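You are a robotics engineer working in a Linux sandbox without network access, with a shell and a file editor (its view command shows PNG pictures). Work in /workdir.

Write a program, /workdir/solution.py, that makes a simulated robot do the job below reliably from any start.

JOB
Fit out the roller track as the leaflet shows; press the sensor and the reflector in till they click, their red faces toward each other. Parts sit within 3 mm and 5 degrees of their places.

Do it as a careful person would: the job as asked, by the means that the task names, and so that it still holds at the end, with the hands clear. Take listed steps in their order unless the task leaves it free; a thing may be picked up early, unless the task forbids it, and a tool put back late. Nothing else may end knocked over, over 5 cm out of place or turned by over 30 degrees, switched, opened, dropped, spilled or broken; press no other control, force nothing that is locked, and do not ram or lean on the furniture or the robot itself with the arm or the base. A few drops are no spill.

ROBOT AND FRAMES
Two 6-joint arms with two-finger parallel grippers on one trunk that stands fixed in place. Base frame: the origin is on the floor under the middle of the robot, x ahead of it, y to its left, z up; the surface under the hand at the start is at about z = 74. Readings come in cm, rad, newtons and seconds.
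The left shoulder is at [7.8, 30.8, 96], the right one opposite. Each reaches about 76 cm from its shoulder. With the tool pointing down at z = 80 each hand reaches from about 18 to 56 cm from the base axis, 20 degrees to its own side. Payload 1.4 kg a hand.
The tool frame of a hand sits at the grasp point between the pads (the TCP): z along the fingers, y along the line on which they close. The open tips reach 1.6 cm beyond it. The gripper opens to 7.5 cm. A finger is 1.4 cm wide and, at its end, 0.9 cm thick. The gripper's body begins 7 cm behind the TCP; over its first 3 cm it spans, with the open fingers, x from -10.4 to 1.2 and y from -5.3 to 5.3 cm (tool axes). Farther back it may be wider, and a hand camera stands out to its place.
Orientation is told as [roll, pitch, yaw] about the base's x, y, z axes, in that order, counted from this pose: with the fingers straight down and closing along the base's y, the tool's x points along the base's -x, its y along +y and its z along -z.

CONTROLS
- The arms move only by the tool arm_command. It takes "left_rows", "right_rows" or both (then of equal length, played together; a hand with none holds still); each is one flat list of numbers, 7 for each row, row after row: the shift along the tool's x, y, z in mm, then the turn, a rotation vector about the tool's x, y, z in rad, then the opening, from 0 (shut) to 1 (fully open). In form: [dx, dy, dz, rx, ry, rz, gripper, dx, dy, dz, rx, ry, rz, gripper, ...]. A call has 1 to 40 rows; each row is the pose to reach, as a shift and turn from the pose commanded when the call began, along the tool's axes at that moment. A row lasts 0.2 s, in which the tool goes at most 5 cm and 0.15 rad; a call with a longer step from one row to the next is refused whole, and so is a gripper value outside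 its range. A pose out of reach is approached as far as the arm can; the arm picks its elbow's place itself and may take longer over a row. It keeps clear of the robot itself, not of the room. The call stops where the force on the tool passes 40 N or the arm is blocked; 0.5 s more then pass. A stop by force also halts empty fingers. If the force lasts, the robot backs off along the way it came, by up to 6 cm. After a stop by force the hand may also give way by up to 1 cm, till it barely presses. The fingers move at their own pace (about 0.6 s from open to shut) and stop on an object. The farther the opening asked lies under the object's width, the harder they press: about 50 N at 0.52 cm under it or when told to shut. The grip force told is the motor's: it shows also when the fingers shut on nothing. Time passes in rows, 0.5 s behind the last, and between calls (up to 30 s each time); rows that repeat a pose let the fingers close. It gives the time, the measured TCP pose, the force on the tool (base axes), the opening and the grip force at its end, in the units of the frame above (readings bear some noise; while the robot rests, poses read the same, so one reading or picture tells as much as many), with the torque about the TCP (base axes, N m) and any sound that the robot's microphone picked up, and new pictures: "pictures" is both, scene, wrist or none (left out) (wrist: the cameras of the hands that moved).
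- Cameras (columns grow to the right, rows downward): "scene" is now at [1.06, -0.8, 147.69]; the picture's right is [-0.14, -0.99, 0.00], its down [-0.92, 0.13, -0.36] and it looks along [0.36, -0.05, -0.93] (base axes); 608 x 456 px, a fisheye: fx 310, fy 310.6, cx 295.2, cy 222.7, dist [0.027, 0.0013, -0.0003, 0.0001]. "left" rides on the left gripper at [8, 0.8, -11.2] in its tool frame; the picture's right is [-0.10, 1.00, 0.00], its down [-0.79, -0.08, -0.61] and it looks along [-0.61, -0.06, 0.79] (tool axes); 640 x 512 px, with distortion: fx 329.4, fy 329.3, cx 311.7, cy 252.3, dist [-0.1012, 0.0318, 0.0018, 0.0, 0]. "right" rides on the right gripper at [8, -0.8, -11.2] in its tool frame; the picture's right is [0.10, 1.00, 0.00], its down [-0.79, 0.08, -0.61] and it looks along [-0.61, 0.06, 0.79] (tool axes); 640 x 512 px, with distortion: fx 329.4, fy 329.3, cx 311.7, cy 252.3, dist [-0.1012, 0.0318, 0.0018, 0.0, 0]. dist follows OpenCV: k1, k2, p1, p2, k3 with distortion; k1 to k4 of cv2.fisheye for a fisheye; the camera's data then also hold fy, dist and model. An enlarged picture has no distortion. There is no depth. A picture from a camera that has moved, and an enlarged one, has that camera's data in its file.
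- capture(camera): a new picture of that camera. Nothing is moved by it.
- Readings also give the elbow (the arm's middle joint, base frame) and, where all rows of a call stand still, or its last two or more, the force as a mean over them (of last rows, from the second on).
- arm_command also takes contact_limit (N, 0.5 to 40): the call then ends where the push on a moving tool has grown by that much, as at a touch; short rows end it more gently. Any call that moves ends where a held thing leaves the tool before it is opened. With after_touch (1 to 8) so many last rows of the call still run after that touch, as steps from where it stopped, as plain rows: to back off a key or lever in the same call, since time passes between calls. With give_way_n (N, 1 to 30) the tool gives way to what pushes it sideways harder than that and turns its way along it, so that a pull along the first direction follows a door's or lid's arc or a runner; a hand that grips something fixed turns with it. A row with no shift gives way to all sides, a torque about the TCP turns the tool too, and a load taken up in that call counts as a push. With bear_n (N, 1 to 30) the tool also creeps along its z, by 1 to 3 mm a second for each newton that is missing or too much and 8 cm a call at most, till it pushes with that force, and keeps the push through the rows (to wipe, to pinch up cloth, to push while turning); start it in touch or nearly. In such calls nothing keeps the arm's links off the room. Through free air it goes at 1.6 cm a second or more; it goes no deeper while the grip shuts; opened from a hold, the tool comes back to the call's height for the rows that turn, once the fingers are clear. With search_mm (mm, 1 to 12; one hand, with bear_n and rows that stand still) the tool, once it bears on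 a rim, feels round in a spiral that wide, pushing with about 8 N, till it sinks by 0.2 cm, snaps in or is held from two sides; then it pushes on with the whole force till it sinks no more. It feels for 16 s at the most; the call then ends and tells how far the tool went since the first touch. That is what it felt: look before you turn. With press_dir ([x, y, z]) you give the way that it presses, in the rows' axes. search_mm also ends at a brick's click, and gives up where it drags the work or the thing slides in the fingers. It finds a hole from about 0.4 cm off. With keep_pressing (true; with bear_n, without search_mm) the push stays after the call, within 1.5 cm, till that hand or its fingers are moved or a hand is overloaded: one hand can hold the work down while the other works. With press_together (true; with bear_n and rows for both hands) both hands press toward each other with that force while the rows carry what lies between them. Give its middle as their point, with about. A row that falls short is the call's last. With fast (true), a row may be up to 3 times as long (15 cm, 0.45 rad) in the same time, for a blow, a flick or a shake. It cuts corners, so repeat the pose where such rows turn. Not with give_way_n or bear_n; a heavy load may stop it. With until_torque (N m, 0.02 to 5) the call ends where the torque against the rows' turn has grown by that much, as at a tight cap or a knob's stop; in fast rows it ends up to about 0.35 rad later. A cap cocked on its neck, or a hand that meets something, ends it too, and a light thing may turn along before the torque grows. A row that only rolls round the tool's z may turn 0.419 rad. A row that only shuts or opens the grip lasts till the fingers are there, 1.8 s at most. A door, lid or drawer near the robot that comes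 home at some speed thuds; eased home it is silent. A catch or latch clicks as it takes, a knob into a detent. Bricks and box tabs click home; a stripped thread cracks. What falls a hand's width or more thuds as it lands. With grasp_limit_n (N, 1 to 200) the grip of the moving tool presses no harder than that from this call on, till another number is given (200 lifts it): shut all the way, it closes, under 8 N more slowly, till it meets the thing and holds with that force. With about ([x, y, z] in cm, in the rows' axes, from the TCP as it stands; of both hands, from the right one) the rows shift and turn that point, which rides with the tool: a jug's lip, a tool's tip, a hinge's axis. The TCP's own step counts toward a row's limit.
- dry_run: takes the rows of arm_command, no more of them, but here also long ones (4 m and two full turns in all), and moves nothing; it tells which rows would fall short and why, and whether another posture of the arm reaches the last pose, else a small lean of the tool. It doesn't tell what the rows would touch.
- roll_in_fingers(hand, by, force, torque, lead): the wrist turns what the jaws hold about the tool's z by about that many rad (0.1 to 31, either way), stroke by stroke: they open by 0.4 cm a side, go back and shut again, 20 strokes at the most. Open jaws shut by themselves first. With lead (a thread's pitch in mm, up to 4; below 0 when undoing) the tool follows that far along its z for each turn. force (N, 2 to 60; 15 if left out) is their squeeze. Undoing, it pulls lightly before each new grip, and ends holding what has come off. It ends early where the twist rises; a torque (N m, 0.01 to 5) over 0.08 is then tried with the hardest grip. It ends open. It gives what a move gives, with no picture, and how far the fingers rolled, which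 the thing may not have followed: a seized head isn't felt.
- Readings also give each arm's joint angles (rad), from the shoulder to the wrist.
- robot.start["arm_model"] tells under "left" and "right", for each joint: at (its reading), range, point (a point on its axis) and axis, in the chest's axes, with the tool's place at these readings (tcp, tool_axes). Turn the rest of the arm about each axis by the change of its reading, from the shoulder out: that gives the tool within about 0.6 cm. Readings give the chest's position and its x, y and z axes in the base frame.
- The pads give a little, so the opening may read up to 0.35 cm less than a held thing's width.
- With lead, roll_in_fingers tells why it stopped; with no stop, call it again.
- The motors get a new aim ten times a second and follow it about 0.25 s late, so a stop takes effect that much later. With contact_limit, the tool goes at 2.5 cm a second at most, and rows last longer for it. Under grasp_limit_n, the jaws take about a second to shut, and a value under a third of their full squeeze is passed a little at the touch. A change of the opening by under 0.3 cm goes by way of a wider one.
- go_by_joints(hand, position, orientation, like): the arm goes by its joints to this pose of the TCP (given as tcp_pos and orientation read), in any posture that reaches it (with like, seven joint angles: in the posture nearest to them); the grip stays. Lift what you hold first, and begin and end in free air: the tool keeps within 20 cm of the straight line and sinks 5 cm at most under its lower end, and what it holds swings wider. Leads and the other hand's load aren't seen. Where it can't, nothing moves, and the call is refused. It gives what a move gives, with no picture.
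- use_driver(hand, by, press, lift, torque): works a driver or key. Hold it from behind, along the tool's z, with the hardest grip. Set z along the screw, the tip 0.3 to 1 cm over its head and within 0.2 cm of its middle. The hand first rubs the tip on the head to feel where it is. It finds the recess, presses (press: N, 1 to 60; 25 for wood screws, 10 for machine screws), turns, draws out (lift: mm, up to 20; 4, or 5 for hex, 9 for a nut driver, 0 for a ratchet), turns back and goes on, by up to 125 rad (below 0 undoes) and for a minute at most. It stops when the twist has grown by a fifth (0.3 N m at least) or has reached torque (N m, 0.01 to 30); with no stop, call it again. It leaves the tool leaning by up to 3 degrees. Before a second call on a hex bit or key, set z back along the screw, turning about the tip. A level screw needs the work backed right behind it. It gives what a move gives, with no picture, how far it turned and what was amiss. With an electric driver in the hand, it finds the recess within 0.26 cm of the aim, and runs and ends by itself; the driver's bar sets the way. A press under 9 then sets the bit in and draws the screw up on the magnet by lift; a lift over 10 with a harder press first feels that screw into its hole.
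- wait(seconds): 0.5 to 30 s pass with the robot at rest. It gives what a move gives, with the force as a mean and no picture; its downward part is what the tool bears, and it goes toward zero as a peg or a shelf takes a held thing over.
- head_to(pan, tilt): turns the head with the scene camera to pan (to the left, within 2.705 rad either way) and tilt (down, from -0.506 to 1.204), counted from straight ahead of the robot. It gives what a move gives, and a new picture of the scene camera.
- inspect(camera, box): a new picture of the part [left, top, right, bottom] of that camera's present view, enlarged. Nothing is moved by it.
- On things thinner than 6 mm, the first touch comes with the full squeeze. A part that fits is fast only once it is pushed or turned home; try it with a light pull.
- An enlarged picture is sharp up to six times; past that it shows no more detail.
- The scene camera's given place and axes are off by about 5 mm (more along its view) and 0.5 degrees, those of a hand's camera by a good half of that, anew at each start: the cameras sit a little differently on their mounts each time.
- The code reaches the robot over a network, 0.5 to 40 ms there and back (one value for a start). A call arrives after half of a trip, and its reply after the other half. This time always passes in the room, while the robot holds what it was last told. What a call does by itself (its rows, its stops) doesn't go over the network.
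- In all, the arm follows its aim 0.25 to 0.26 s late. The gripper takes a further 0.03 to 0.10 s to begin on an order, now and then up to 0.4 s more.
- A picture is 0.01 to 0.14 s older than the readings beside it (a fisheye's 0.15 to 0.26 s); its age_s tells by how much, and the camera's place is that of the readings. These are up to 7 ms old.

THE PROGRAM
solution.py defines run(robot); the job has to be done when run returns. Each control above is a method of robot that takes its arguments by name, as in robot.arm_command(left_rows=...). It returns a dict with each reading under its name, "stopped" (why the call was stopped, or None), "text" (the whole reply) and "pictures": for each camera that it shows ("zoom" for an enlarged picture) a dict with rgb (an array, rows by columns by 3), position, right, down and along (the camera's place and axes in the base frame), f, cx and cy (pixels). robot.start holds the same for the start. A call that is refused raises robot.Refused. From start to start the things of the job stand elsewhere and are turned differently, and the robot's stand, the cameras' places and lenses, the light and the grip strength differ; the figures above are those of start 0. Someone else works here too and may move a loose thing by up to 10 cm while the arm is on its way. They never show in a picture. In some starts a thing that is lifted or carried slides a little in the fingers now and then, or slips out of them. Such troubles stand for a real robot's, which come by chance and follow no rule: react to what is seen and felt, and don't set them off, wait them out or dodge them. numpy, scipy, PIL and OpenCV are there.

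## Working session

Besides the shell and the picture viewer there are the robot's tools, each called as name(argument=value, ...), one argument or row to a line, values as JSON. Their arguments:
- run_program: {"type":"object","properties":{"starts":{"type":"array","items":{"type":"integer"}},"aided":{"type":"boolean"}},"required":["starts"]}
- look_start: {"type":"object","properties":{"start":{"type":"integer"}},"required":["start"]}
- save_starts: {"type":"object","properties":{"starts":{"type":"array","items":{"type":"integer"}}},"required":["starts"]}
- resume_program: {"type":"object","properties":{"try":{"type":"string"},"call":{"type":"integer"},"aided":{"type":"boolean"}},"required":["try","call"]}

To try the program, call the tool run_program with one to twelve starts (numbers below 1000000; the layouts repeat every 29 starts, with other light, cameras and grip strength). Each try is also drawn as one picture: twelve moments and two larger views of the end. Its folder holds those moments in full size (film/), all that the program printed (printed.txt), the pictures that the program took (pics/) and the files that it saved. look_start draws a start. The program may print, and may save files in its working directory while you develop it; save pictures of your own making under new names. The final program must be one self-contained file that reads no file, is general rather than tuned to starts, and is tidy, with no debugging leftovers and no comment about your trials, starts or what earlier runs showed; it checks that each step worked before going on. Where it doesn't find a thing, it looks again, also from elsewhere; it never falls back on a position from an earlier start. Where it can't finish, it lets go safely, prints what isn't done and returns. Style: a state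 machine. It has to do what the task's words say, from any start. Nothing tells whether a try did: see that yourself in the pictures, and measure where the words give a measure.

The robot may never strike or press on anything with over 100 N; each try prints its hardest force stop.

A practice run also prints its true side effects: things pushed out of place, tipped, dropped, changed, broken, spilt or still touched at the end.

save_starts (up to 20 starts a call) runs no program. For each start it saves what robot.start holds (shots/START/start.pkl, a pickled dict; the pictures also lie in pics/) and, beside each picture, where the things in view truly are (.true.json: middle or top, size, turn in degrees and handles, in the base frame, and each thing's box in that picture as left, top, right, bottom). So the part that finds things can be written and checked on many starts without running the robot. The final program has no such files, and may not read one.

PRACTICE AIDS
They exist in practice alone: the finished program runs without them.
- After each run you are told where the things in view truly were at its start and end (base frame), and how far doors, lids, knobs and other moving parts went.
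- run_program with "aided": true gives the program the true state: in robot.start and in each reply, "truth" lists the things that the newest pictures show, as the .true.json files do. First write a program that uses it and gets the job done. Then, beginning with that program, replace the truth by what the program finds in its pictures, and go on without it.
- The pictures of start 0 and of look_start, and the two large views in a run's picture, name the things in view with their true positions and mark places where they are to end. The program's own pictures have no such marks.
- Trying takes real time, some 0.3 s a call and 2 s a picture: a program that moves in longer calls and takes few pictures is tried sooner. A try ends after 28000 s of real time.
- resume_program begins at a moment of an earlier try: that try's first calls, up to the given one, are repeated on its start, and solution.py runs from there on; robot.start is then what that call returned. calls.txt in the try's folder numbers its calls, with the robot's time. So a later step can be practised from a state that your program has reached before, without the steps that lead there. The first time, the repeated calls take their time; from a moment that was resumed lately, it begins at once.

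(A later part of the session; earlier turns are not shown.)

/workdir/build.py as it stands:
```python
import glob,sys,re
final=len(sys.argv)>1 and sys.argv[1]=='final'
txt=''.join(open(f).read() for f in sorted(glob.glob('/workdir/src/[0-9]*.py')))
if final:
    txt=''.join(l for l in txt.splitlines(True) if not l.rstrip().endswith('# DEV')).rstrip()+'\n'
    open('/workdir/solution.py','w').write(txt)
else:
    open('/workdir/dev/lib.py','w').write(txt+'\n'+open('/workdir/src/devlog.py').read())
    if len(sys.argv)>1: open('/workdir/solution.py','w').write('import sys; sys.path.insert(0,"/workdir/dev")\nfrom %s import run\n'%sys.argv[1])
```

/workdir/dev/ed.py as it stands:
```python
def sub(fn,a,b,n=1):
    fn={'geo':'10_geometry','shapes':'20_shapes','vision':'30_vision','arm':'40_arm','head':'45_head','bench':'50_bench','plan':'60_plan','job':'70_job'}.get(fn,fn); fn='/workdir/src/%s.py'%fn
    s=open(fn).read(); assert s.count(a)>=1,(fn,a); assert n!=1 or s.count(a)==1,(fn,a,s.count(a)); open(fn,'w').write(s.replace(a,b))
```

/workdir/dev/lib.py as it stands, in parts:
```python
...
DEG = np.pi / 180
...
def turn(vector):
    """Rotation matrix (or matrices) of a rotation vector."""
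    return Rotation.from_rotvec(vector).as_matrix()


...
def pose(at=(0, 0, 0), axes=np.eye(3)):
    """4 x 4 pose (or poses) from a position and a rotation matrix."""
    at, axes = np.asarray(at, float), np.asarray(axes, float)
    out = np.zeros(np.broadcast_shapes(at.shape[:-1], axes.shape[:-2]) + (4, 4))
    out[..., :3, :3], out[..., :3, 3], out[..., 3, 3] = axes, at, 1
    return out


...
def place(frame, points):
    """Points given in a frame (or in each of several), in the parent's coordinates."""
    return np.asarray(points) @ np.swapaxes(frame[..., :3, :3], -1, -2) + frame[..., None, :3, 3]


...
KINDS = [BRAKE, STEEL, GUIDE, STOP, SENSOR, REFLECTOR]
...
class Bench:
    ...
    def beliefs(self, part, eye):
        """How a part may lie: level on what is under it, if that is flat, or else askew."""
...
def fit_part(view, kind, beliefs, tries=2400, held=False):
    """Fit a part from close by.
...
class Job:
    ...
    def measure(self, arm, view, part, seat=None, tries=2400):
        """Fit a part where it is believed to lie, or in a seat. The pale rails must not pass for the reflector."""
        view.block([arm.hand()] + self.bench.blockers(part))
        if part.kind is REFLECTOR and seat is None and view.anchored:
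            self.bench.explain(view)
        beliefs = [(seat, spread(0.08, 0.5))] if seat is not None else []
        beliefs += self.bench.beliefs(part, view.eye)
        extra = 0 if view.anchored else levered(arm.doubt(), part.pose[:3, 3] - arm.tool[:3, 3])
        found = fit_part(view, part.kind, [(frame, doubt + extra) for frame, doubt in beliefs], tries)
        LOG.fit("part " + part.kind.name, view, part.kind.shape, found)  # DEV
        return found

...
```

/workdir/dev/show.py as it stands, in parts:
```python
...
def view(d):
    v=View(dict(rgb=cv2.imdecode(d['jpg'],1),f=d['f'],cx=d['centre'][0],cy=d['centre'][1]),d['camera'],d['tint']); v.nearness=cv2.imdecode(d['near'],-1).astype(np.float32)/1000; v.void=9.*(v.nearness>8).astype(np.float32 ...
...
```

View /workdir/pics/show.png

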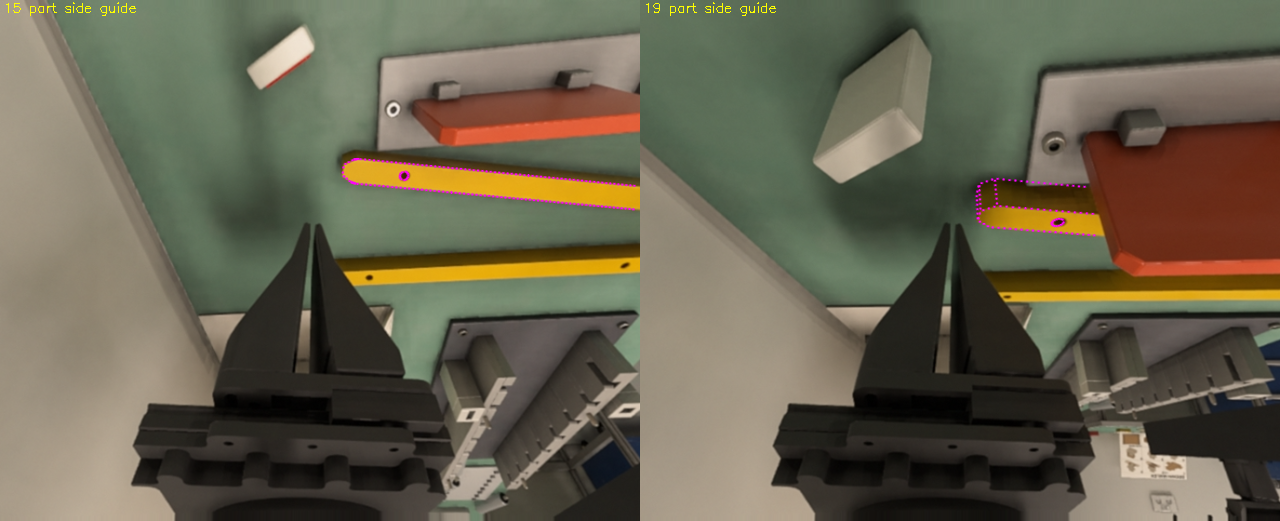

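```bash
cd /workdir; echo '{}' > dev/cfg.json; cat src/devlog.py | head -66 | cut -c1-220; cat > dev/sunk.py <<'E'
from tk import *
import re,glob
K={k.name:k for k in KINDS}
n=0;bad=[]
for fn in sorted(glob.glob('/workdir/runs/04[689]_*/log.txt')):
    st=''
    for ln in open(fn):
        if ln.startswith('=='): st=ln.split()[1]
        m=re.match(r'\s+f(\d+) part ([a-z ]+) e([\d.]+) p([\d.]+) s([\d.]+) at\[([^]]*)\]\[([^]]*)\]',ln)
        if m:
            k=K[m[2]]; e,p,s=map(float,m.group(3,4,5)); at=np.array(m[6].split(),float); r=np.array(m[7].split(),float)*DEG
            if e*p>0.29:
                n+=1; low=place(pose(at,turn(r)),k.shape.corners)[:,2].min()
                if low<-0.25: bad.append((fn.split('/')[-2],m[1],st,k.name,round(e*p,2),s,round(low,2)))
print(n,len(bad))
for b in bad: print(*b)
E
cd dev; python sunk.py
```

```text
import pickle as _pk, time as _tm, os as _os, io as _io
class _Robot:
    def __init__(s,r): s._r=r; s.start=r.start; s.Refused=r.Refused
    def __getattr__(s,n):
        f=getattr(s._r,n)
        def g(**k):
            out=f(**k); LOG.calls+=1; LOG.t=out.get('t',LOG.t)
            if out.get('truth'): LOG.truth=out['truth']
            if n=='capture': LOG.pic=list(out['pictures'].values())[0]
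            return out
        return g
def _pid(o):
    if isinstance(o,Kind): return ('kind',KINDS.index(o))
    if isinstance(o,_Robot): return ('robot',)
    if isinstance(o,Relief): return ('none',)
    if isinstance(o,np.ndarray):
        if o.shape==(4,4):
            for i,k in enumerate(KINDS):
                for j,g in enumerate(k.places):
                    if g is o: return ('place',i,j)
        if o.size>100000 and o.dtype!=np.uint8: return ('none',)
def dump(obj,fn):
    p=_pk.Pickler(open(fn,'wb')); p.persistent_id=_pid; p.dump(obj)
def load(fn,robot=None):
    u=_pk.Unpickler(open(fn,'rb')); u.persistent_load=lambda i: KINDS[i[1]] if i[0]=='kind' else robot if i[0]=='robot' else KINDS[i[1]].places[i[2]] if i[0]=='place' else None
    return u.load()
def load_job(fn,robot=None):
    job,name=load(fn,robot)
    if job.bench: job.bench.fixed=Bench(job.bench.leaflet,job.arms[0].base).fixed; job.bench and setattr(job.bench,"shoulders",(job.arms[0].base,SHOULDERS))
    return job,name
def _f(v,n=2): return '['+' '.join('%.*f'%(n,x) for x in np.ravel(v))+']'
class _Log:
    skip=(); on=False; calls=0; t=0; truth=None; n=0; pic=None; job=None
    def begin(s,robot):
        s.on=True; s.f=open('log.txt','w'); s.t0=_tm.time(); _os.makedirs('dbg',exist_ok=True); s.calls=0; s.n=0; return _Robot(robot)
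    def w(s,x):
        if s.on: s.f.write(x+'\n'); s.f.flush()
        elif getattr(s,'echo',0): print(x)
    def state(s,job,st):
        s.job=job; s.w('== %s call %d t %.0f real %.0f'%(st.__name__,s.calls,s.t,_tm.time()-s.t0))
        dump((job,st.__name__),'dbg/s%04d_%s.pkl'%(s.calls,st.__name__))
    def call(s,arm,piece,o):
        r=arm.reply; x=[l for l in r['text'].split('\n') if not any(l.startswith(k) for k in('t:','left joints allow','right joints allow','left_','right_','chest','head ','truth','pictures'))]
        s.w('  c%d %s n%d %s at%s lag%s w%.2f F%s %s'%(s.calls,arm.side[0],len(piece),{k:v for k,v in o.items() if k!='press_dir'} or '',_f(arm.tool[:3,3]),_f(gap(arm.tool_at(piece[-1]),arm.tool)[:3]),arm.reading('width'
        if s.on: _pk.dump((s.calls,arm.side,piece[-1],arm.joints,arm.reading('contact_force'),arm.reading('wrist_torque')),open('dbg/calls.pkl','ab'))
    def note(s,name,v):
        v=np.array(v,float)
        s.w('  # %s %s'%(name,_f(v[:3])+_f(v[3:]/DEG,1) if v.shape==(6,) else _f(v)))
    def text(s,*a):
        if a[-1]!='moves': s.w('  # '+' '.join(map(str,a)))
    def move(s,m):
        t=m.source@m.grip; T=m.source if m.target is None else m.target; u=T@m.grip
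        g=m.grip; d=(m.part.kind.middle[2]-g[2,3])/g[2,2]
        s.w('  MOVE %s %s from %s to %s%s cost %.1f tilt %d/%d spin %d pad %s depth %.2f gap %.2f/%.2f'%(m.part.kind.name,m.arm.side,_f(m.part.middle,1),_f(T[:3,3],1),' SWING %.0f haul %.0f'%(np.degrees(np.arcsin(m.turn[
    def fit(s,name,v,sh,f):
        s.n+=1; s.w('  f%03d %s e%.2f p%.2f s%.2f at%s%s sd%s'%(s.n,name,f.edges,f.paint,f.share,_f(f.pose[:3,3]),_f(turn_vector(f.pose[:3,:3])/DEG,1),_f(np.sqrt(np.diag(f.covariance))[:3],3)))
        if s.on:
            i=sh.edges_seen(local(f.pose,v.eye)); P=place(f.pose,sh.points[i]); P=P[v.shows(P)]
            _pk.dump(dict(name=name,jpg=cv2.imencode('.png',v.rgb)[1] if v.rgb.shape[1]<800 else cv2.imencode('.jpg',v.rgb)[1],uv=v.project(P)[0],camera=v.camera,f=v.f,centre=v.centre,tint=v.tint,pose=f.pose,
                near=cv2.imencode('.png',np.clip(v.nearness*1000,0,65535).astype(np.uint16))[1],truth=s.truth),open('dbg/f%03d.pkl'%s.n,'wb'))
    def parts(s,name,v,parts):
        s.n+=1; s.w('  f%03d %s '%(s.n,name)+'; '.join('%s %s m%.2f'%(p.kind.name[:3],_f(p.middle,1),p.merit) for p in parts if p.seat is None))
        if s.on:
            uv=[np.zeros((0,2))]+[v.project(place(p.pose,p.kind.shape.points[p.kind.shape.edges_seen(local(p.pose,v.eye))]))[0] for p in parts]
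            _pk.dump(dict(name=name,jpg=cv2.imencode('.jpg',v.rgb,[1,97])[1],uv=np.vstack(uv),camera=v.camera,f=v.f,centre=v.centre,tint=v.tint,pose=None,near=cv2.imencode('.png',np.clip(v.nearness*1000,0,65535).astype(n
LOG=_Log()
1944 17
046_start31 148 approach side guide 0.62 0.41 -0.26
046_start36 175 seek sensor 0.66 1.0 -0.48
046_start37 116 approach sensor 0.61 1.0 -0.32
048_start210 177 seek sensor 0.68 1.0 -0.32
048_start212 130 approach side guide 0.63 0.57 -1.31
048_start230 139 approach side guide 0.62 0.46 -0.59
049_start215 028 approach brake roller 0.73 1.0 -0.36
049_start215 029 approach steel roller 0.6 0.8 -0.41
049_start215 033 grasp brake roller 0.75 1.0 -0.3
049_start215 179 approach reflector 0.62 1.0 -0.37
049_start217 075 approach steel roller 0.65 1.0 -0.26
049_start219 154 approach reflector 0.59 1.0 -0.49
049_start220 169 approach reflector 0.54 1.0 -0.87
049_start222 204 approach reflector 0.59 1.0 -0.49
049_start222 208 approach reflector 0.61 1.0 -0.46
049_start222 212 approach reflector 0.54 1.0 -0.3
049_start222 216 approach reflector 0.62 1.0 -0.39
```

```bash
cd /workdir/dev; python - <<'E'
from ed import sub
sub('job', '''        found = fit_part(view, part.kind, [(frame, doubt + extra) for frame, doubt in beliefs], tries)
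''', '''        beliefs = [(frame, doubt + extra) for frame, doubt in beliefs]
        found = fit_part(view, part.kind, beliefs, tries)
        if view.anchored and beliefs[1:] and place(found.pose, part.kind.shape.corners)[:, 2].min() < -0.4:
            found = fit_part(view, part.kind, beliefs[:-1], tries)
''')
sub('job', '''        """Fit a part where it is believed to lie, or in a seat. The pale rails must not pass for the reflector."""''',
 '''        """Fit a part where it is believed to lie, or in a seat.

        The pale rails must not pass for the reflector, and no part can lie askew into the bench.
        """''')
E
cd ..; python build.py go; cat dev/cfg.json; cp -r src /tmp/src_ctx14a
```

```text
{}
```

run_program(
  starts=[225,226,227,228,229,231,301,302,303,304,305,306],
)

```text
start 225: the program ran to its end; ended at 1201 s after 631 calls; force stops 0; side effects: none; picture: runs/052_start225/film.png
truly, at the start (base frame, cm): steel roller middle [42.5, 19.4, 75.1], turned -107.0 degrees; steel roller middle [43.8, 46.1, 75.1], turned 99.0 degrees; brake roller middle [57.9, 29.6, 75.7], turned -90.0 degrees; steel roller middle [52.4, 16.1, 75.9], turned 164.0 degrees; steel roller middle [71.1, 28.8, 75.1], turned 41.0 degrees; brake roller middle [45.5, 29.6, 75.7], turned -90.0 degrees; steel roller middle [57.7, 37.9, 75.7], turned 147.0 degrees; side guide middle [53.1, -28.0, 74.9], turned -3.0 degrees; side guide middle [54.5, -33.4, 74.9], turned -2.0 degrees; end stop middle [59.7, -39.8, 77.6], turned -90.0 degrees; light sensor middle [41.8, -46.5, 76.1], turned 37.0 degrees; reflector middle [58.1, -46.1, 76.4], turned 138.0 degrees; solenoid valve middle [23.5, -65.0, 76.3], turned -90.0 degrees; blanking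 block middle [33.5, -65.0, 75.7], turned -90.0 degrees; pallet box middle [45.5, 55.6, 75.8], turned -90.0 degrees; pallet box middle [45.5, 60.8, 75.8], turned -90.0 degrees
truly, at the end (base frame, cm): steel roller middle [49.7, 7.9, 78.5], turned -90.0 degrees; steel roller middle [49.7, 11.9, 78.5], turned 90.0 degrees; brake roller middle [49.6, -8.1, 78.5], turned -90.0 degrees; steel roller middle [49.7, 0.0, 78.5], turned -90.0 degrees; steel roller middle [49.8, -12.0, 78.5], turned 90.0 degrees; brake roller middle [49.7, 4.0, 78.5], turned -90.0 degrees; steel roller middle [49.7, -4.1, 78.5], turned 90.0 degrees; side guide middle [44.5, 0.0, 80.4], turned 90.0 degrees; side guide middle [54.9, 0.0, 80.4], turned 90.0 degrees; end stop middle [49.6, -15.6, 79.8], turned -90.0 degrees; light sensor middle [42.0, -12.0, 81.5], turned -90.0 degrees; reflector middle [57.0, -12.0, 81.8], turned -90.0 degrees; solenoid valve middle [23.5, -65.0, 76.3], turned -90.0 degrees; solenoid valve middle [23.5, -73.0, 76.3], turned -90.0 degrees; blanking block middle [33.5, -65.0, 75.7], turned -90.0 degrees; solenoid valve middle [33.5, -73.0, 76.3], turned -90.0 degrees
Setback: the steel roller slipped out of the fingers.
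The roller track is fitted out.

start 226: the program ran to its end; ended at 1101 s after 604 calls; force stops 0; side effects: none; picture: runs/052_start226/film.png
truly, at the start (base frame, cm): steel roller middle [36.1, 9.2, 75.5], turned 51.0 degrees; steel roller middle [30.7, 35.8, 75.1], turned -68.0 degrees; brake roller middle [31.1, 27.1, 75.7], turned 76.0 degrees; steel roller middle [47.4, 11.7, 75.6], turned 173.0 degrees; steel roller middle [67.3, 27.1, 75.1], turned -166.0 degrees; brake roller middle [34.6, 20.5, 75.8], turned -69.0 degrees; steel roller middle [55.2, 35.3, 75.1], turned -68.0 degrees; side guide middle [46.5, -38.0, 74.9], turned 2.0 degrees; side guide middle [43.5, -44.4, 74.9], turned 2.0 degrees; end stop middle [49.7, -49.8, 77.6], turned -90.0 degrees; light sensor middle [29.3, -33.1, 76.1], turned -142.0 degrees; reflector middle [34.1, -58.7, 76.4], turned -149.0 degrees; blanking block middle [23.5, -75.0, 75.7], turned -90.0 degrees; leaflet middle [62.4, -10.2, 87.3], turned -87.0 degrees; pallet box middle [35.5, 45.6, 75.8], turned -90.0 degrees; solenoid valve middle [33.5, -79.0, 76.3], turned -90.0 degrees
truly, at the end (base frame, cm): steel roller middle [39.8, -22.0, 78.5], turned 90.0 degrees; steel roller middle [39.7, -2.0, 78.5], turned -90.0 degrees; brake roller middle [39.6, -6.0, 78.5], turned 90.0 degrees; steel roller middle [39.7, -14.0, 78.5], turned -90.0 degrees; steel roller middle [39.8, -10.0, 78.5], turned -90.0 degrees; brake roller middle [39.7, -18.0, 78.5], turned -90.0 degrees; steel roller middle [39.7, 2.0, 78.5], turned -90.0 degrees; side guide middle [44.9, -10.0, 80.4], turned 90.0 degrees; side guide middle [34.6, -10.0, 80.4], turned 90.0 degrees; end stop middle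 [39.7, -25.6, 79.8], turned -90.0 degrees; light sensor middle [32.0, -22.0, 81.5], turned -90.0 degrees; reflector middle [47.0, -22.0, 81.8], turned -90.0 degrees; solenoid valve middle [13.5, -75.0, 76.3], turned -90.0 degrees; blanking block middle [23.5, -75.0, 75.7], turned -90.0 degrees; solenoid valve middle [13.5, -83.0, 76.3], turned -90.0 degrees; pallet box middle [35.5, 56.0, 75.8], turned -90.0 degrees
Setback: the side guide slipped out of the fingers.
The roller track is fitted out.

start 227: the program ran to its end; ended at 930 s after 544 calls; force stops 0; side effects: none; picture: runs/052_start227/film.png
truly, at the start (base frame, cm): steel roller middle [37.7, 24.6, 75.8], turned -134.0 degrees; steel roller middle [35.5, 44.2, 75.7], turned -90.0 degrees; brake roller middle [51.8, 19.2, 75.1], turned -167.0 degrees; steel roller middle [61.7, 37.5, 75.1], turned 62.0 degrees; steel roller middle [41.8, 51.4, 75.1], turned 96.0 degrees; brake roller middle [35.5, 34.6, 75.7], turned -90.0 degrees; steel roller middle [47.9, 39.4, 75.7], turned -90.0 degrees; side guide middle [50.4, -42.0, 74.9], turned 7.0 degrees; side guide middle [46.1, -29.0, 74.9], turned 1.0 degrees; end stop middle [49.7, -34.8, 77.6], turned -90.0 degrees; light sensor middle [32.3, -20.5, 76.1], turned 167.0 degrees; reflector middle [46.7, -20.7, 76.4], turned -71.0 degrees; leaflet middle [63.7, 3.5, 87.3], turned -89.0 degrees; pallet box middle [35.5, 60.6, 75.8], turned -90.0 degrees
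truly, at the end (base frame, cm): steel roller middle [39.7, 0.9, 78.5], turned -90.0 degrees; steel roller middle [39.7, 16.9, 78.5], turned -90.0 degrees; brake roller middle [39.7, 8.9, 78.5], turned -90.0 degrees; steel roller middle [39.8, 13.0, 78.5], turned 90.0 degrees; steel roller middle [39.7, 5.0, 78.5], turned 90.0 degrees; brake roller middle [39.7, -3.1, 78.5], turned -90.0 degrees; steel roller middle [39.7, -7.0, 78.5], turned -90.0 degrees; side guide middle [44.9, 5.0, 80.4], turned 90.0 degrees; side guide middle [34.5, 5.1, 80.4], turned 90.0 degrees; end stop middle [39.6, -10.6, 79.8], turned -90.0 degrees; light sensor middle [32.0, -7.0, 81.5], turned -90.0 degrees; reflector middle [47.0, -7.0, 81.8], turned -90.0 degrees; solenoid valve middle [13.5, -60.0, 76.3], turned -90.0 degrees; solenoid valve middle [13.5, -68.0, 76.3], turned -90.0 degrees; blanking block middle [23.5, -60.0, 75.7], turned -90.0 degrees; solenoid valve middle [23.5, -68.0, 76.3], turned -90.0 degrees
The roller track is fitted out.

start 228: the program ran to its end; ended at 1046 s after 604 calls; force stops 0; side effects: none; picture: runs/052_start228/film.png
truly, at the start (base frame, cm): steel roller middle [23.4, 28.9, 75.4], turned 164.0 degrees; steel roller middle [45.0, 42.4, 75.8], turned -108.0 degrees; brake roller middle [32.5, 26.1, 75.9], turned 175.0 degrees; steel roller middle [29.3, 54.2, 75.1], turned -100.0 degrees; steel roller middle [40.6, 53.9, 75.4], turned 55.0 degrees; brake roller middle [30.5, 39.6, 75.7], turned -90.0 degrees; steel roller middle [44.0, 29.3, 75.4], turned 18.0 degrees; side guide middle [38.4, -17.7, 74.9], turned -179.0 degrees; side guide middle [34.7, -23.9, 74.9], turned -179.0 degrees; end stop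 middle [44.7, -29.8, 77.6], turned -90.0 degrees; light sensor middle [33.0, -1.6, 76.9], turned -112.0 degrees; reflector middle [58.4, -19.2, 76.4], turned 164.0 degrees; leaflet middle [59.6, 9.4, 87.3], turned -90.0 degrees; pallet box middle [30.5, 65.6, 75.8], turned -90.0 degrees
truly, at the end (base frame, cm): steel roller middle [34.7, 17.9, 78.5], turned 90.0 degrees; steel roller middle [34.7, 22.0, 78.5], turned -90.0 degrees; brake roller middle [34.6, 2.0, 78.5], turned 90.0 degrees; steel roller middle [34.7, 10.0, 78.5], turned -90.0 degrees; steel roller middle [34.6, 6.0, 78.5], turned 90.0 degrees; brake roller middle [34.6, 14.0, 78.5], turned -90.0 degrees; steel roller middle [34.8, -2.1, 78.5], turned 90.0 degrees; side guide middle [39.9, 10.0, 80.4], turned -90.0 degrees; side guide middle [29.5, 10.0, 80.4], turned -90.0 degrees; end stop middle [34.7, -5.6, 79.8], turned -90.0 degrees; light sensor middle [27.0, -2.0, 81.5], turned -90.0 degrees; reflector middle [42.0, -2.0, 81.8], turned -90.0 degrees; solenoid valve middle [8.5, -55.0, 76.3], turned -90.0 degrees; solenoid valve middle [8.5, -63.0, 76.3], turned -90.0 degrees; blanking block middle [18.5, -55.0, 75.7], turned -90.0 degrees; solenoid valve middle [18.5, -63.0, 76.3], turned -90.0 degrees
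Setback: the sensor did not go in.
The roller track is fitted out.

start 229: the program ran to its end; ended at 1111 s after 609 calls; force stops 0; side effects: none; picture: runs/052_start229/film.png
truly, at the start (base frame, cm): steel roller middle [42.0, 14.9, 75.8], turned 19.0 degrees; steel roller middle [50.6, 16.1, 75.6], turned 170.0 degrees; brake roller middle [35.3, 38.7, 75.5], turned 3.0 degrees; steel roller middle [40.0, 34.8, 75.7], turned 13.0 degrees; steel roller middle [52.9, 34.2, 75.7], turned -90.0 degrees; brake roller middle [59.1, 20.8, 75.7], turned -163.0 degrees; steel roller middle [59.7, 40.1, 75.1], turned 66.0 degrees; side guide middle [57.6, -33.9, 74.9], turned -1.0 degrees; side guide middle [53.2, -38.4, 74.9], turned -2.0 degrees; end stop middle [54.7, -44.8, 77.6], turned -90.0 degrees; light sensor middle [44.7, -24.1, 76.9], turned 110.0 degrees; reflector middle [35.8, -37.0, 76.4], turned 107.0 degrees; blanking block middle [28.5, -70.0, 75.7], turned -90.0 degrees; pallet box middle [40.5, 50.6, 75.8], turned -90.0 degrees; solenoid valve middle [38.5, -74.0, 76.3], turned -90.0 degrees; pallet box middle [40.5, 55.8, 75.8], turned -90.0 degrees
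truly, at the end (base frame, cm): steel roller middle [44.8, -5.0, 78.5], turned 90.0 degrees; steel roller middle [44.6, 7.0, 78.5], turned 90.0 degrees; brake roller middle [44.6, -13.0, 78.5], turned -90.0 degrees; steel roller middle [44.8, 3.0, 78.5], turned -90.0 degrees; steel roller middle [44.7, -17.0, 78.5], turned -90.0 degrees; brake roller middle [44.7, -1.0, 78.5], turned -90.0 degrees; steel roller middle [44.8, -9.0, 78.5], turned 90.0 degrees; side guide middle [39.5, -4.9, 80.4], turned 90.0 degrees; side guide middle [49.9, -5.0, 80.4], turned 90.0 degrees; end stop middle [44.8, -20.6, 79.8], turned -90.0 degrees; light sensor middle [37.0, -17.0, 81.5], turned -90.0 degrees; reflector middle [52.0, -17.0, 81.8], turned -90.0 degrees; solenoid valve middle [18.5, -70.0, 76.3], turned -90.0 degrees; solenoid valve middle [18.5, -78.0, 76.3], turned -90.0 degrees; blanking block middle [28.5, -70.0, 75.7], turned -90.0 degrees; solenoid valve middle [28.5, -78.0, 76.3], turned -90.0 degrees
Setback: the steel roller slipped out of the fingers.
The roller track is fitted out.

start 231: the program ran to its end; ended at 1012 s after 572 calls; force stops 0; side effects: none; picture: runs/052_start231/film.png
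truly, at the start (base frame, cm): steel roller middle [48.1, 24.2, 75.1], turned 71.0 degrees; steel roller middle [43.0, 6.0, 75.9], turned 173.0 degrees; brake roller middle [48.9, 51.0, 75.1], turned -76.0 degrees; steel roller middle [40.5, 39.4, 75.7], turned -90.0 degrees; steel roller middle [52.9, 44.2, 75.7], turned -90.0 degrees; brake roller middle [36.2, 46.4, 75.7], turned -57.0 degrees; steel roller middle [67.9, 37.7, 75.1], turned -32.0 degrees; side guide middle [45.9, -26.8, 74.9], turned -2.0 degrees; side guide middle [60.3, -40.4, 74.9], turned 177.0 degrees; end stop middle [54.7, -34.8, 77.6], turned -90.0 degrees; light sensor middle [42.3, -18.3, 76.1], turned -148.0 degrees; reflector middle [37.7, -40.8, 76.4], turned -172.0 degrees; leaflet middle [67.2, 2.1, 87.3], turned -86.0 degrees; pallet box middle [40.5, 60.6, 75.8], turned -90.0 degrees
truly, at the end (base frame, cm): steel roller middle [44.7, 4.9, 78.5], turned 90.0 degrees; steel roller middle [44.8, 16.9, 78.5], turned 90.0 degrees; brake roller middle [44.7, -3.1, 78.5], turned -90.0 degrees; steel roller middle [44.7, 0.9, 78.5], turned -90.0 degrees; steel roller middle [44.7, -7.1, 78.5], turned -90.0 degrees; brake roller middle [44.6, 8.9, 78.5], turned -90.0 degrees; steel roller middle [44.8, 13.0, 78.5], turned -90.0 degrees; side guide middle [39.5, 5.0, 80.4], turned 90.0 degrees; side guide middle [49.9, 5.0, 80.4], turned -90.0 degrees; end stop middle [44.6, -10.6, 79.8], turned -90.0 degrees; light sensor middle [37.0, -7.0, 81.5], turned -90.0 degrees; reflector middle [52.0, -7.0, 81.8], turned -90.0 degrees; solenoid valve middle [18.5, -60.0, 76.3], turned -90.0 degrees; solenoid valve middle [18.5, -68.0, 76.3], turned -90.0 degrees; blanking block middle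 [28.5, -60.0, 75.7], turned -90.0 degrees; solenoid valve middle [28.5, -68.0, 76.3], turned -90.0 degrees
The roller track is fitted out.

start 301: the program ran to its end; ended at 1105 s after 591 calls; force stops 0; side effects: none; picture: runs/052_start301/film.png
truly, at the start (base frame, cm): steel roller middle [42.7, 1.4, 75.9], turned 162.0 degrees; steel roller middle [52.6, 20.8, 75.8], turned 7.0 degrees; brake roller middle [42.7, 20.1, 75.1], turned -79.0 degrees; steel roller middle [40.5, 34.4, 75.7], turned -90.0 degrees; steel roller middle [66.5, 23.6, 75.1], turned 118.0 degrees; brake roller middle [40.5, 29.6, 75.7], turned -90.0 degrees; steel roller middle [31.7, 46.5, 75.1], turned -42.0 degrees; side guide middle [48.7, -27.2, 74.9], turned 0.0 degrees; side guide middle [57.5, -34.4, 74.9], turned 0.0 degrees; end stop middle [54.7, -39.8, 77.6], turned -90.0 degrees; light sensor middle [55.3, -21.7, 76.1], turned 115.0 degrees; reflector middle [55.0, -46.0, 76.4], turned -110.0 degrees; blanking block middle [28.5, -65.0, 75.7], turned -90.0 degrees; solenoid valve middle [38.5, -69.0, 76.3], turned -90.0 degrees; solenoid valve middle [28.5, -73.0, 76.3], turned -90.0 degrees
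truly, at the end (base frame, cm): steel roller middle [44.7, -12.0, 78.5], turned 90.0 degrees; steel roller middle [44.7, -4.0, 78.5], turned 90.0 degrees; brake roller middle [44.8, -8.0, 78.5], turned -90.0 degrees; steel roller middle [44.7, 12.0, 78.5], turned -90.0 degrees; steel roller middle [44.8, 8.0, 78.5], turned 90.0 degrees; brake roller middle [44.6, 4.0, 78.5], turned -90.0 degrees; steel roller middle [44.8, 0.0, 78.5], turned -90.0 degrees; side guide middle [39.5, 0.1, 80.4], turned 90.0 degrees; side guide middle [49.9, 0.1, 80.4], turned 90.0 degrees; end stop middle [44.8, -15.5, 79.8], turned -90.0 degrees; light sensor middle [37.0, -12.0, 81.5], turned -91.0 degrees; reflector middle [52.0, -12.0, 81.8], turned -90.0 degrees; solenoid valve middle [18.5, -65.0, 76.3], turned -90.0 degrees; solenoid valve middle [18.5, -73.0, 76.3], turned -90.0 degrees; blanking block middle [28.5, -65.0, 75.7], turned -90.0 degrees; solenoid valve middle [28.5, -73.0, 76.3], turned -90.0 degrees
The roller track is fitted out.

start 302: the program ran to its end; ended at 994 s after 572 calls; force stops 0; side effects: none; picture: runs/052_start302/film.png
truly, at the start (base frame, cm): steel roller middle [50.4, 5.9, 75.1], turned -180.0 degrees; steel roller middle [35.5, 29.2, 75.7], turned -90.0 degrees; brake roller middle [26.5, 7.3, 75.1], turned -177.0 degrees; steel roller middle [42.0, 35.5, 75.1], turned 65.0 degrees; steel roller middle [37.4, 10.0, 75.4], turned 62.0 degrees; brake roller middle [62.0, 15.6, 75.1], turned -130.0 degrees; steel roller middle [47.9, 24.4, 75.7], turned -90.0 degrees; side guide middle [44.7, -36.9, 74.9], turned -3.0 degrees; side guide middle [49.5, -42.8, 74.9], turned 2.0 degrees; end stop middle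 [49.7, -49.8, 77.6], turned -90.0 degrees; light sensor middle [61.1, -50.1, 76.1], turned 53.0 degrees; reflector middle [32.1, -42.4, 76.4], turned -68.0 degrees; leaflet middle [63.6, -12.5, 87.3], turned -90.0 degrees; pallet box middle [35.5, 45.6, 75.8], turned -90.0 degrees; pallet box middle [35.5, 50.8, 75.8], turned -90.0 degrees
truly, at the end (base frame, cm): steel roller middle [39.7, -14.0, 78.5], turned -90.0 degrees; steel roller middle [39.7, -2.0, 78.5], turned -90.0 degrees; brake roller middle [39.7, -18.0, 78.5], turned 90.0 degrees; steel roller middle [39.7, -10.0, 78.5], turned 90.0 degrees; steel roller middle [39.8, -22.0, 78.5], turned 90.0 degrees; brake roller middle [39.7, -6.0, 78.5], turned -90.0 degrees; steel roller middle [39.6, 2.0, 78.5], turned -90.0 degrees; side guide middle [45.0, -10.0, 80.4], turned 90.0 degrees; side guide middle [34.6, -10.0, 80.4], turned 90.0 degrees; end stop middle [39.8, -25.6, 79.8], turned -90.0 degrees; light sensor middle [32.0, -22.0, 81.5], turned -89.0 degrees; reflector middle [47.0, -22.0, 81.8], turned -90.0 degrees; solenoid valve middle [13.5, -75.0, 76.3], turned -90.0 degrees; blanking block middle [23.5, -75.0, 75.7], turned -90.0 degrees; solenoid valve middle [13.5, -83.0, 76.3], turned -90.0 degrees; pallet box middle [35.5, 56.0, 75.8], turned -90.0 degrees
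The roller track is fitted out.

start 303: the program ran to its end; ended at 1093 s after 604 calls; force stops 0; side effects: none; picture: runs/052_start303/film.png
truly, at the start (base frame, cm): steel roller middle [58.1, 32.4, 75.7], turned -78.0 degrees; steel roller middle [32.1, 26.6, 75.1], turned 171.0 degrees; brake roller middle [61.0, 40.7, 75.5], turned -89.0 degrees; steel roller middle [40.5, 34.4, 75.7], turned -90.0 degrees; steel roller middle [55.1, 19.4, 75.4], turned 24.0 degrees; brake roller middle [40.2, 42.8, 75.6], turned -144.0 degrees; steel roller middle [44.8, 10.6, 75.9], turned -146.0 degrees; side guide middle [51.2, -27.6, 74.9], turned -2.0 degrees; side guide middle [57.2, -33.5, 74.9], turned 2.0 degrees; end stop middle [54.7, -39.8, 77.6], turned -90.0 degrees; light sensor middle [33.8, -46.1, 76.1], turned -23.0 degrees; reflector middle [46.7, -46.2, 76.4], turned -93.0 degrees; pallet box middle [40.5, 55.6, 75.8], turned -90.0 degrees; pallet box middle [40.5, 60.8, 75.8], turned -90.0 degrees; pallet box middle [40.5, 66.0, 75.8], turned -90.0 degrees; blanking block middle [28.5, -65.0, 75.7], turned -90.0 degrees
truly, at the end (base frame, cm): steel roller middle [44.7, -4.1, 78.5], turned -90.0 degrees; steel roller middle [44.8, -11.9, 78.5], turned 90.0 degrees; brake roller middle [44.6, -8.1, 78.5], turned -90.0 degrees; steel roller middle [44.8, -0.1, 78.5], turned -90.0 degrees; steel roller middle [44.8, 11.9, 78.5], turned 90.0 degrees; brake roller middle [44.7, 4.0, 78.5], turned -90.0 degrees; steel roller middle [44.7, 7.9, 78.5], turned -90.0 degrees; side guide middle [39.5, 0.0, 80.4], turned 90.0 degrees; side guide middle [49.9, 0.0, 80.4], turned 90.0 degrees; end stop middle [44.7, -15.6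, 79.8], turned -90.0 degrees; light sensor middle [37.0, -12.0, 81.5], turned -90.0 degrees; reflector middle [52.0, -12.0, 81.8], turned -90.0 degrees; solenoid valve middle [18.5, -65.0, 76.3], turned -90.0 degrees; solenoid valve middle [18.5, -73.0, 76.3], turned -90.0 degrees; blanking block middle [28.5, -65.0, 75.7], turned -90.0 degrees; solenoid valve middle [28.5, -73.0, 76.3], turned -90.0 degrees
Setback: the steel roller did not go in.
The roller track is fitted out.

start 304: the program ran to its end; ended at 1052 s after 574 calls; force stops 0; side effects: none; picture: runs/052_start304/film.png
truly, at the start (base frame, cm): steel roller middle [47.1, 20.7, 75.1], turned 13.0 degrees; steel roller middle [23.2, 47.4, 75.1], turned 156.0 degrees; brake roller middle [46.7, 50.1, 75.1], turned -116.0 degrees; steel roller middle [36.4, 18.9, 75.9], turned 7.0 degrees; steel roller middle [38.2, 48.0, 75.6], turned 176.0 degrees; brake roller middle [57.7, 33.7, 75.1], turned 14.0 degrees; steel roller middle [36.5, 33.0, 75.7], turned 154.0 degrees; side guide middle [42.0, -22.2, 74.9], turned -1.0 degrees; side guide middle [40.2, -29.2, 74.9], turned 170.0 degrees; end stop middle [44.7, -34.8, 77.6], turned -90.0 degrees; light sensor middle [23.9, -19.3, 76.1], turned -4.0 degrees; reflector middle [56.7, -38.1, 76.4], turned -153.0 degrees; leaflet middle [59.0, 4.0, 87.3], turned -90.0 degrees; pallet box middle [30.5, 60.6, 75.8], turned -90.0 degrees
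truly, at the end (base frame, cm): steel roller middle [34.8, 17.0, 78.5], turned 90.0 degrees; steel roller middle [34.6, 13.0, 78.5], turned 90.0 degrees; brake roller middle [34.6, -3.0, 78.5], turned -90.0 degrees; steel roller middle [34.6, 0.9, 78.5], turned -90.0 degrees; steel roller middle [34.8, -7.0, 78.5], turned 90.0 degrees; brake roller middle [34.7, 9.0, 78.5], turned 90.0 degrees; steel roller middle [34.6, 4.9, 78.5], turned 90.0 degrees; side guide middle [39.9, 5.0, 80.4], turned 90.0 degrees; side guide middle [29.5, 5.0, 80.4], turned -90.0 degrees; end stop middle [34.6, -10.6, 79.8], turned -90.0 degrees; light sensor middle [27.0, -7.0, 81.5], turned -92.0 degrees; reflector middle [42.0, -7.0, 81.8], turned -90.0 degrees; solenoid valve middle [8.5, -60.0, 76.3], turned -90.0 degrees; solenoid valve middle [8.5, -68.0, 76.3], turned -90.0 degrees; blanking block middle [18.5, -60.0, 75.7], turned -90.0 degrees; solenoid valve middle [18.5, -68.0, 76.3], turned -90.0 degrees
The roller track is fitted out.

start 305: the program ran to its end; ended at 2432 s after 888 calls; force stops 0; side effects: rt roller1 on the floor; picture: runs/052_start305/film.png
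truly, at the start (base frame, cm): steel roller middle [38.0, 5.5, 75.1], turned 28.0 degrees; steel roller middle [43.8, 27.9, 75.7], turned -3.0 degrees; brake roller middle [70.2, 31.3, 75.1], turned 15.0 degrees; steel roller middle [45.5, 39.4, 75.7], turned -90.0 degrees; steel roller middle [74.1, 42.7, 75.1], turned 82.0 degrees; brake roller middle [50.5, 50.3, 75.1], turned 98.0 degrees; steel roller middle [51.6, 26.5, 75.6], turned 2.0 degrees; side guide middle [51.0, -22.3, 74.9], turned 1.0 degrees; side guide middle [56.8, -27.0, 74.9], turned -6.0 degrees; end stop middle [59.7, -34.8, 77.6], turned -90.0 degrees; light sensor middle [39.8, -41.2, 76.1], turned 165.0 degrees; reflector middle [70.3, -40.6, 76.4], turned 76.0 degrees; solenoid valve middle [23.5, -60.0, 76.3], turned -90.0 degrees; blanking block middle [33.5, -60.0, 75.7], turned -90.0 degrees; pallet box middle [45.5, 60.6, 75.8], turned -90.0 degrees; solenoid valve middle [23.5, -68.0, 76.3], turned -90.0 degrees
truly, at the end (base frame, cm): steel roller middle [40.2, 52.2, 1.1], turned 7.0 degrees; steel roller middle [49.9, -6.9, 78.5], turned -90.0 degrees; brake roller middle [49.6, 9.0, 78.5], turned 90.0 degrees; steel roller middle [49.7, 5.0, 78.5], turned -90.0 degrees; steel roller middle [49.7, 1.0, 78.5], turned 90.0 degrees; brake roller middle [49.7, -3.0, 78.5], turned 90.0 degrees; steel roller middle [49.8, 13.1, 78.5], turned 90.0 degrees; side guide middle [51.0, -22.3, 74.9], turned 1.0 degrees; side guide middle [56.8, -27.0, 74.9], turned -6.0 degrees; end stop middle [59.7, -34.8, 77.6], turned -90.0 degrees; light sensor middle [39.8, -41.2, 76.1], turned 165.0 degrees; reflector middle [70.3, -40.6, 76.4], turned 76.0 degrees; solenoid valve middle [23.5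, -60.0, 76.3], turned -90.0 degrees; solenoid valve middle [23.5, -68.0, 76.3], turned -90.0 degrees; blanking block middle [33.5, -60.0, 75.7], turned -90.0 degrees; solenoid valve middle [33.5, -68.0, 76.3], turned -90.0 degrees
Setback: the steel roller slipped out of the fingers.
Setback: the steel roller has left its place.
Setback: the steel roller has left its place.
Setback: no steel roller can be gripped.
Setback: the steel roller is not where it was seen.
Setback: the steel roller is not where it was seen.
Setback: the steel roller has left its place.
Setback: the steel roller is not where it was seen.
Setback: the hand does not get to the steel roller.
Setback: the hand does not get to the steel roller.
Setback: the hand does not get to the steel roller.
Setback: the hand does not get to the steel roller.
Setback: the hand does not get to the steel roller.
Setback: the steel roller is not where it was seen.
Giving up: the steel roller has left its place.
Not fitted: 1 x steel roller, 2 x side guide, 1 x end stop, 1 x sensor, 1 x reflector.

start 306: the program ran to its end; ended at 948 s after 523 calls; force stops 0; side effects: none; picture: runs/052_start306/film.png
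truly, at the start (base frame, cm): steel roller middle [52.6, 55.2, 75.1], turned 92.0 degrees; steel roller middle [35.6, 57.8, 75.1], turned 73.0 degrees; brake roller middle [39.4, 16.4, 75.9], turned 8.0 degrees; steel roller middle [42.7, 53.3, 75.5], turned -1.0 degrees; steel roller middle [63.4, 40.5, 75.1], turned -9.0 degrees; brake roller middle [43.5, 26.4, 75.9], turned 89.0 degrees; steel roller middle [42.2, 37.1, 75.7], turned 16.0 degrees; side guide middle [52.9, -17.4, 74.9], turned -3.0 degrees; side guide middle [45.0, -23.1, 74.9], turned 2.0 degrees; end stop middle [49.7, -29.8, 77.6], turned -90.0 degrees; light sensor middle [32.4, -36.2, 76.1], turned 120.0 degrees; reflector middle [45.1, -33.8, 76.4], turned -6.0 degrees; blanking block middle [23.5, -55.0, 75.7], turned -90.0 degrees; solenoid valve middle [33.5, -59.0, 76.3], turned -90.0 degrees; solenoid valve middle [23.5, -63.0, 76.3], turned -90.0 degrees; solenoid valve middle [13.5, -63.0, 76.3], turned -90.0 degrees
truly, at the end (base frame, cm): steel roller middle [39.8, 6.0, 78.5], turned 90.0 degrees; steel roller middle [39.6, 10.0, 78.5], turned -90.0 degrees; brake roller middle [39.6, 2.0, 78.5], turned 90.0 degrees; steel roller middle [39.8, -2.0, 78.5], turned -90.0 degrees; steel roller middle [39.7, 18.1, 78.5], turned 90.0 degrees; brake roller middle [39.8, 14.0, 78.5], turned 90.0 degrees; steel roller middle [39.8, 22.0, 78.5], turned -90.0 degrees; side guide middle [44.9, 10.1, 80.4], turned 90.0 degrees; side guide middle [34.5, 10.0, 80.4], turned 90.0 degrees; end stop middle [39.6, -5.6, 79.8], turned -90.0 degrees; light sensor middle [32.0, -2.0, 81.5], turned -90.0 degrees; reflector middle [47.0, -2.0, 81.8], turned -90.0 degrees; solenoid valve middle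 [13.5, -55.0, 76.3], turned -90.0 degrees; solenoid valve middle [13.5, -63.0, 76.3], turned -90.0 degrees; blanking block middle [23.5, -55.0, 75.7], turned -90.0 degrees; solenoid valve middle [23.5, -63.0, 76.3], turned -90.0 degrees
The roller track is fitted out.
```

```bash
cd /workdir; for s in 305 225 226 229; do echo "#### $s"; L=$(grep -n "slipped" runs/052_start$s/log.txt | head -1 | cut -d: -f1); head -$L runs/052_start$s/log.txt | grep MOVE | tail -1 | cut -c1-170;  sed -n $((L-7)),$((L+3))p runs/052_start$s/log.txt | cut -c1-250; done; grep -n "BENCH_X\b.*=" src/20_shapes.py
```

```text
#### 305
  MOVE steel roller right from [-11.7 1.8 1.1] to [0.0 -10.7 4.5] cost 4.1 tilt 15/15 spin 0 pad [0.8 0.0] depth 1.10 gap 0.80/0.50
  # at grip [-0.16 -0.03 -0.11][-0.1 0.1 0.2]
  c158 r n4  at[-11.94 2.30 1.93] lag[-0.08 0.05 -0.12] w2.02 F[0 -0 1] 
== carry call 158 t 333 real 560
  c159 r n7  at[-12.06 2.10 3.64] lag[0.04 0.25 0.67] w2.02 F[-1 -0 -2] 
  c160 r n3  at[-12.15 2.16 5.27] lag[0.09 0.21 0.60] w2.02 F[-3 -4 -2] 
  c161 r n34  at[-17.82 -12.41 7.82] lag[18.32 1.71 3.87] w0.02 F[-0 -0 -0] heard: thud, thud, thud / stopped in row 15 (right hand): the held thing left the tool; the commanded pose is now the measured one
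== recover call 161 t 340 real 568
  # SETBACK the steel roller slipped out of the fingers
== survey call 161 t 340 real 568
  c162 r n26  at[-44.79 -59.00 25.48] lag[-0.06 0.11 0.17] w0.02 F[1 0 -2] 
  f053 survey sid [1.2 -26.0 1.0] m0.82; sid [7.0 -30.7 1.0] m0.80; ste [-4.2 35.7 1.7] m0.79; ste [-5.9 24.2 1.7] m0.73; ste [1.9 22.8 1.7] m0.68; end [10.0 -38.5 5.0] m0.67; ref [20.6 -44.4 2.9] m0.70; ste [24.4 39.0 1.1] m0.58; sen [-10.0 -45.2 2.
#### 225
  MOVE steel roller left from [7.7 48.6 1.1] to [0.0 1.3 4.5] cost 9.6 tilt 23/22 spin 6 pad [0.0 0.0] depth 1.40 gap 0.50/0.50
  c231 l n6  at[7.15 48.29 2.37] lag[-0.02 0.17 -0.29] w3.24 F[-2 0 0] 
  # at grip [0.00 -0.06 -0.01][0.0 -0.1 -0.2]
  c232 l n4  at[7.15 48.28 2.37] lag[-0.02 0.18 -0.29] w2.03 F[-2 -1 1] 
== carry call 232 t 461 real 770
  c233 l n7  at[6.82 48.25 3.82] lag[0.31 0.21 0.76] w2.03 F[4 1 -3] 
  c234 l n4  at[6.82 46.83 6.80] lag[0.37 0.03 0.86] w0.05 F[-3 -1 -2] 
== recover call 234 t 464 real 774
  # SETBACK the steel roller slipped out of the fingers
== survey call 234 t 464 real 774
  c235 l n20  at[6.67 46.72 7.67] lag[-52.39 11.21 17.70] w0.00 F[-5 -1 -1] stopped in row 3 (left hand): the held thing left the tool; the commanded pose is now the measured one
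  c236 l n18  at[-45.52 57.78 25.13] lag[-0.21 0.15 0.24] w0.00 F[-0 1 -1] 
#### 226
  MOVE side guide right from [6.7 -26.7 0.9] to [5.2 1.3 6.4] cost 1.1 tilt 7/7 spin 0 pad [0.0 -3.2] depth 1.20 gap 1.30/1.30
  c363 r n4  at[3.63 -26.81 1.98] lag[0.15 0.09 -0.15] w4.25 F[-2 1 0] 
  # at grip [0.02 -0.00 0.07][0.1 -0.2 -0.1]
  c364 r n4  at[3.67 -26.81 1.97] lag[0.11 0.09 -0.14] w1.52 F[-0 -1 1] 
== carry call 364 t 697 real 1052
  c365 r n7  at[3.52 -26.80 3.60] lag[0.27 0.08 0.73] w1.52 F[-1 -0 -2] 
  c366 r n5  at[3.44 -26.76 9.93] lag[0.23 0.09 0.50] w0.00 F[-7 1 -1] 
== recover call 366 t 700 real 1055
  # SETBACK the side guide slipped out of the fingers
== survey call 366 t 700 real 1055
  c367 r n16  at[3.36 -26.98 10.17] lag[-38.42 -17.53 15.43] w0.00 F[-5 0 1] stopped in row 2 (right hand): the held thing left the tool; the commanded pose is now the measured one
  c368 r n16  at[-34.71 -44.77 25.33] lag[-0.35 0.25 0.28] w0.00 F[1 -5 3] 
#### 229
  MOVE steel roller left from [-2.6 21.1 2.0] to [0.0 1.3 4.5] cost 4.7 tilt 25/22 spin 0 pad [0.0 0.0] depth 1.25 gap 1.30/0.50
  c201 l n6  at[-2.95 21.72 3.47] lag[-0.02 -0.07 -0.30] w4.83 F[1 -1 0] 
  c202 l n6  at[-2.99 21.75 3.04] lag[0.08 -0.10 -0.17] w4.83 F[-2 1 1] 
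  # at grip [0.13 -0.04 0.05][-0.1 -0.3 0.1]
  c203 l n4  at[-2.97 21.73 3.05] lag[0.06 -0.08 -0.18] w1.99 F[-1 0 1] 
== carry call 203 t 392 real 659
  c204 l n7  at[-3.10 21.75 5.06] lag[0.20 -0.10 0.31] w0.02 F[0 -0 -2] 
== recover call 204 t 394 real 661
  # SETBACK the steel roller slipped out of the fingers
== survey call 204 t 394 real 661
  c205 l n26  at[-2.89 22.49 5.43] lag[-36.86 38.70 20.38] w0.02 F[1 -0 1] stopped in row 3 (left hand): the held thing left the tool; the commanded pose is now the measured one
  c206 l n25  at[-39.47 61.38 25.17] lag[-0.28 -0.19 0.63] w0.02 F[1 -1 -2] 
172:BENCH_X, BENCH_Y = (-15.1, 35.0), (-48.5, 62.0)
```

View /workdir/runs/052_start305/film.png

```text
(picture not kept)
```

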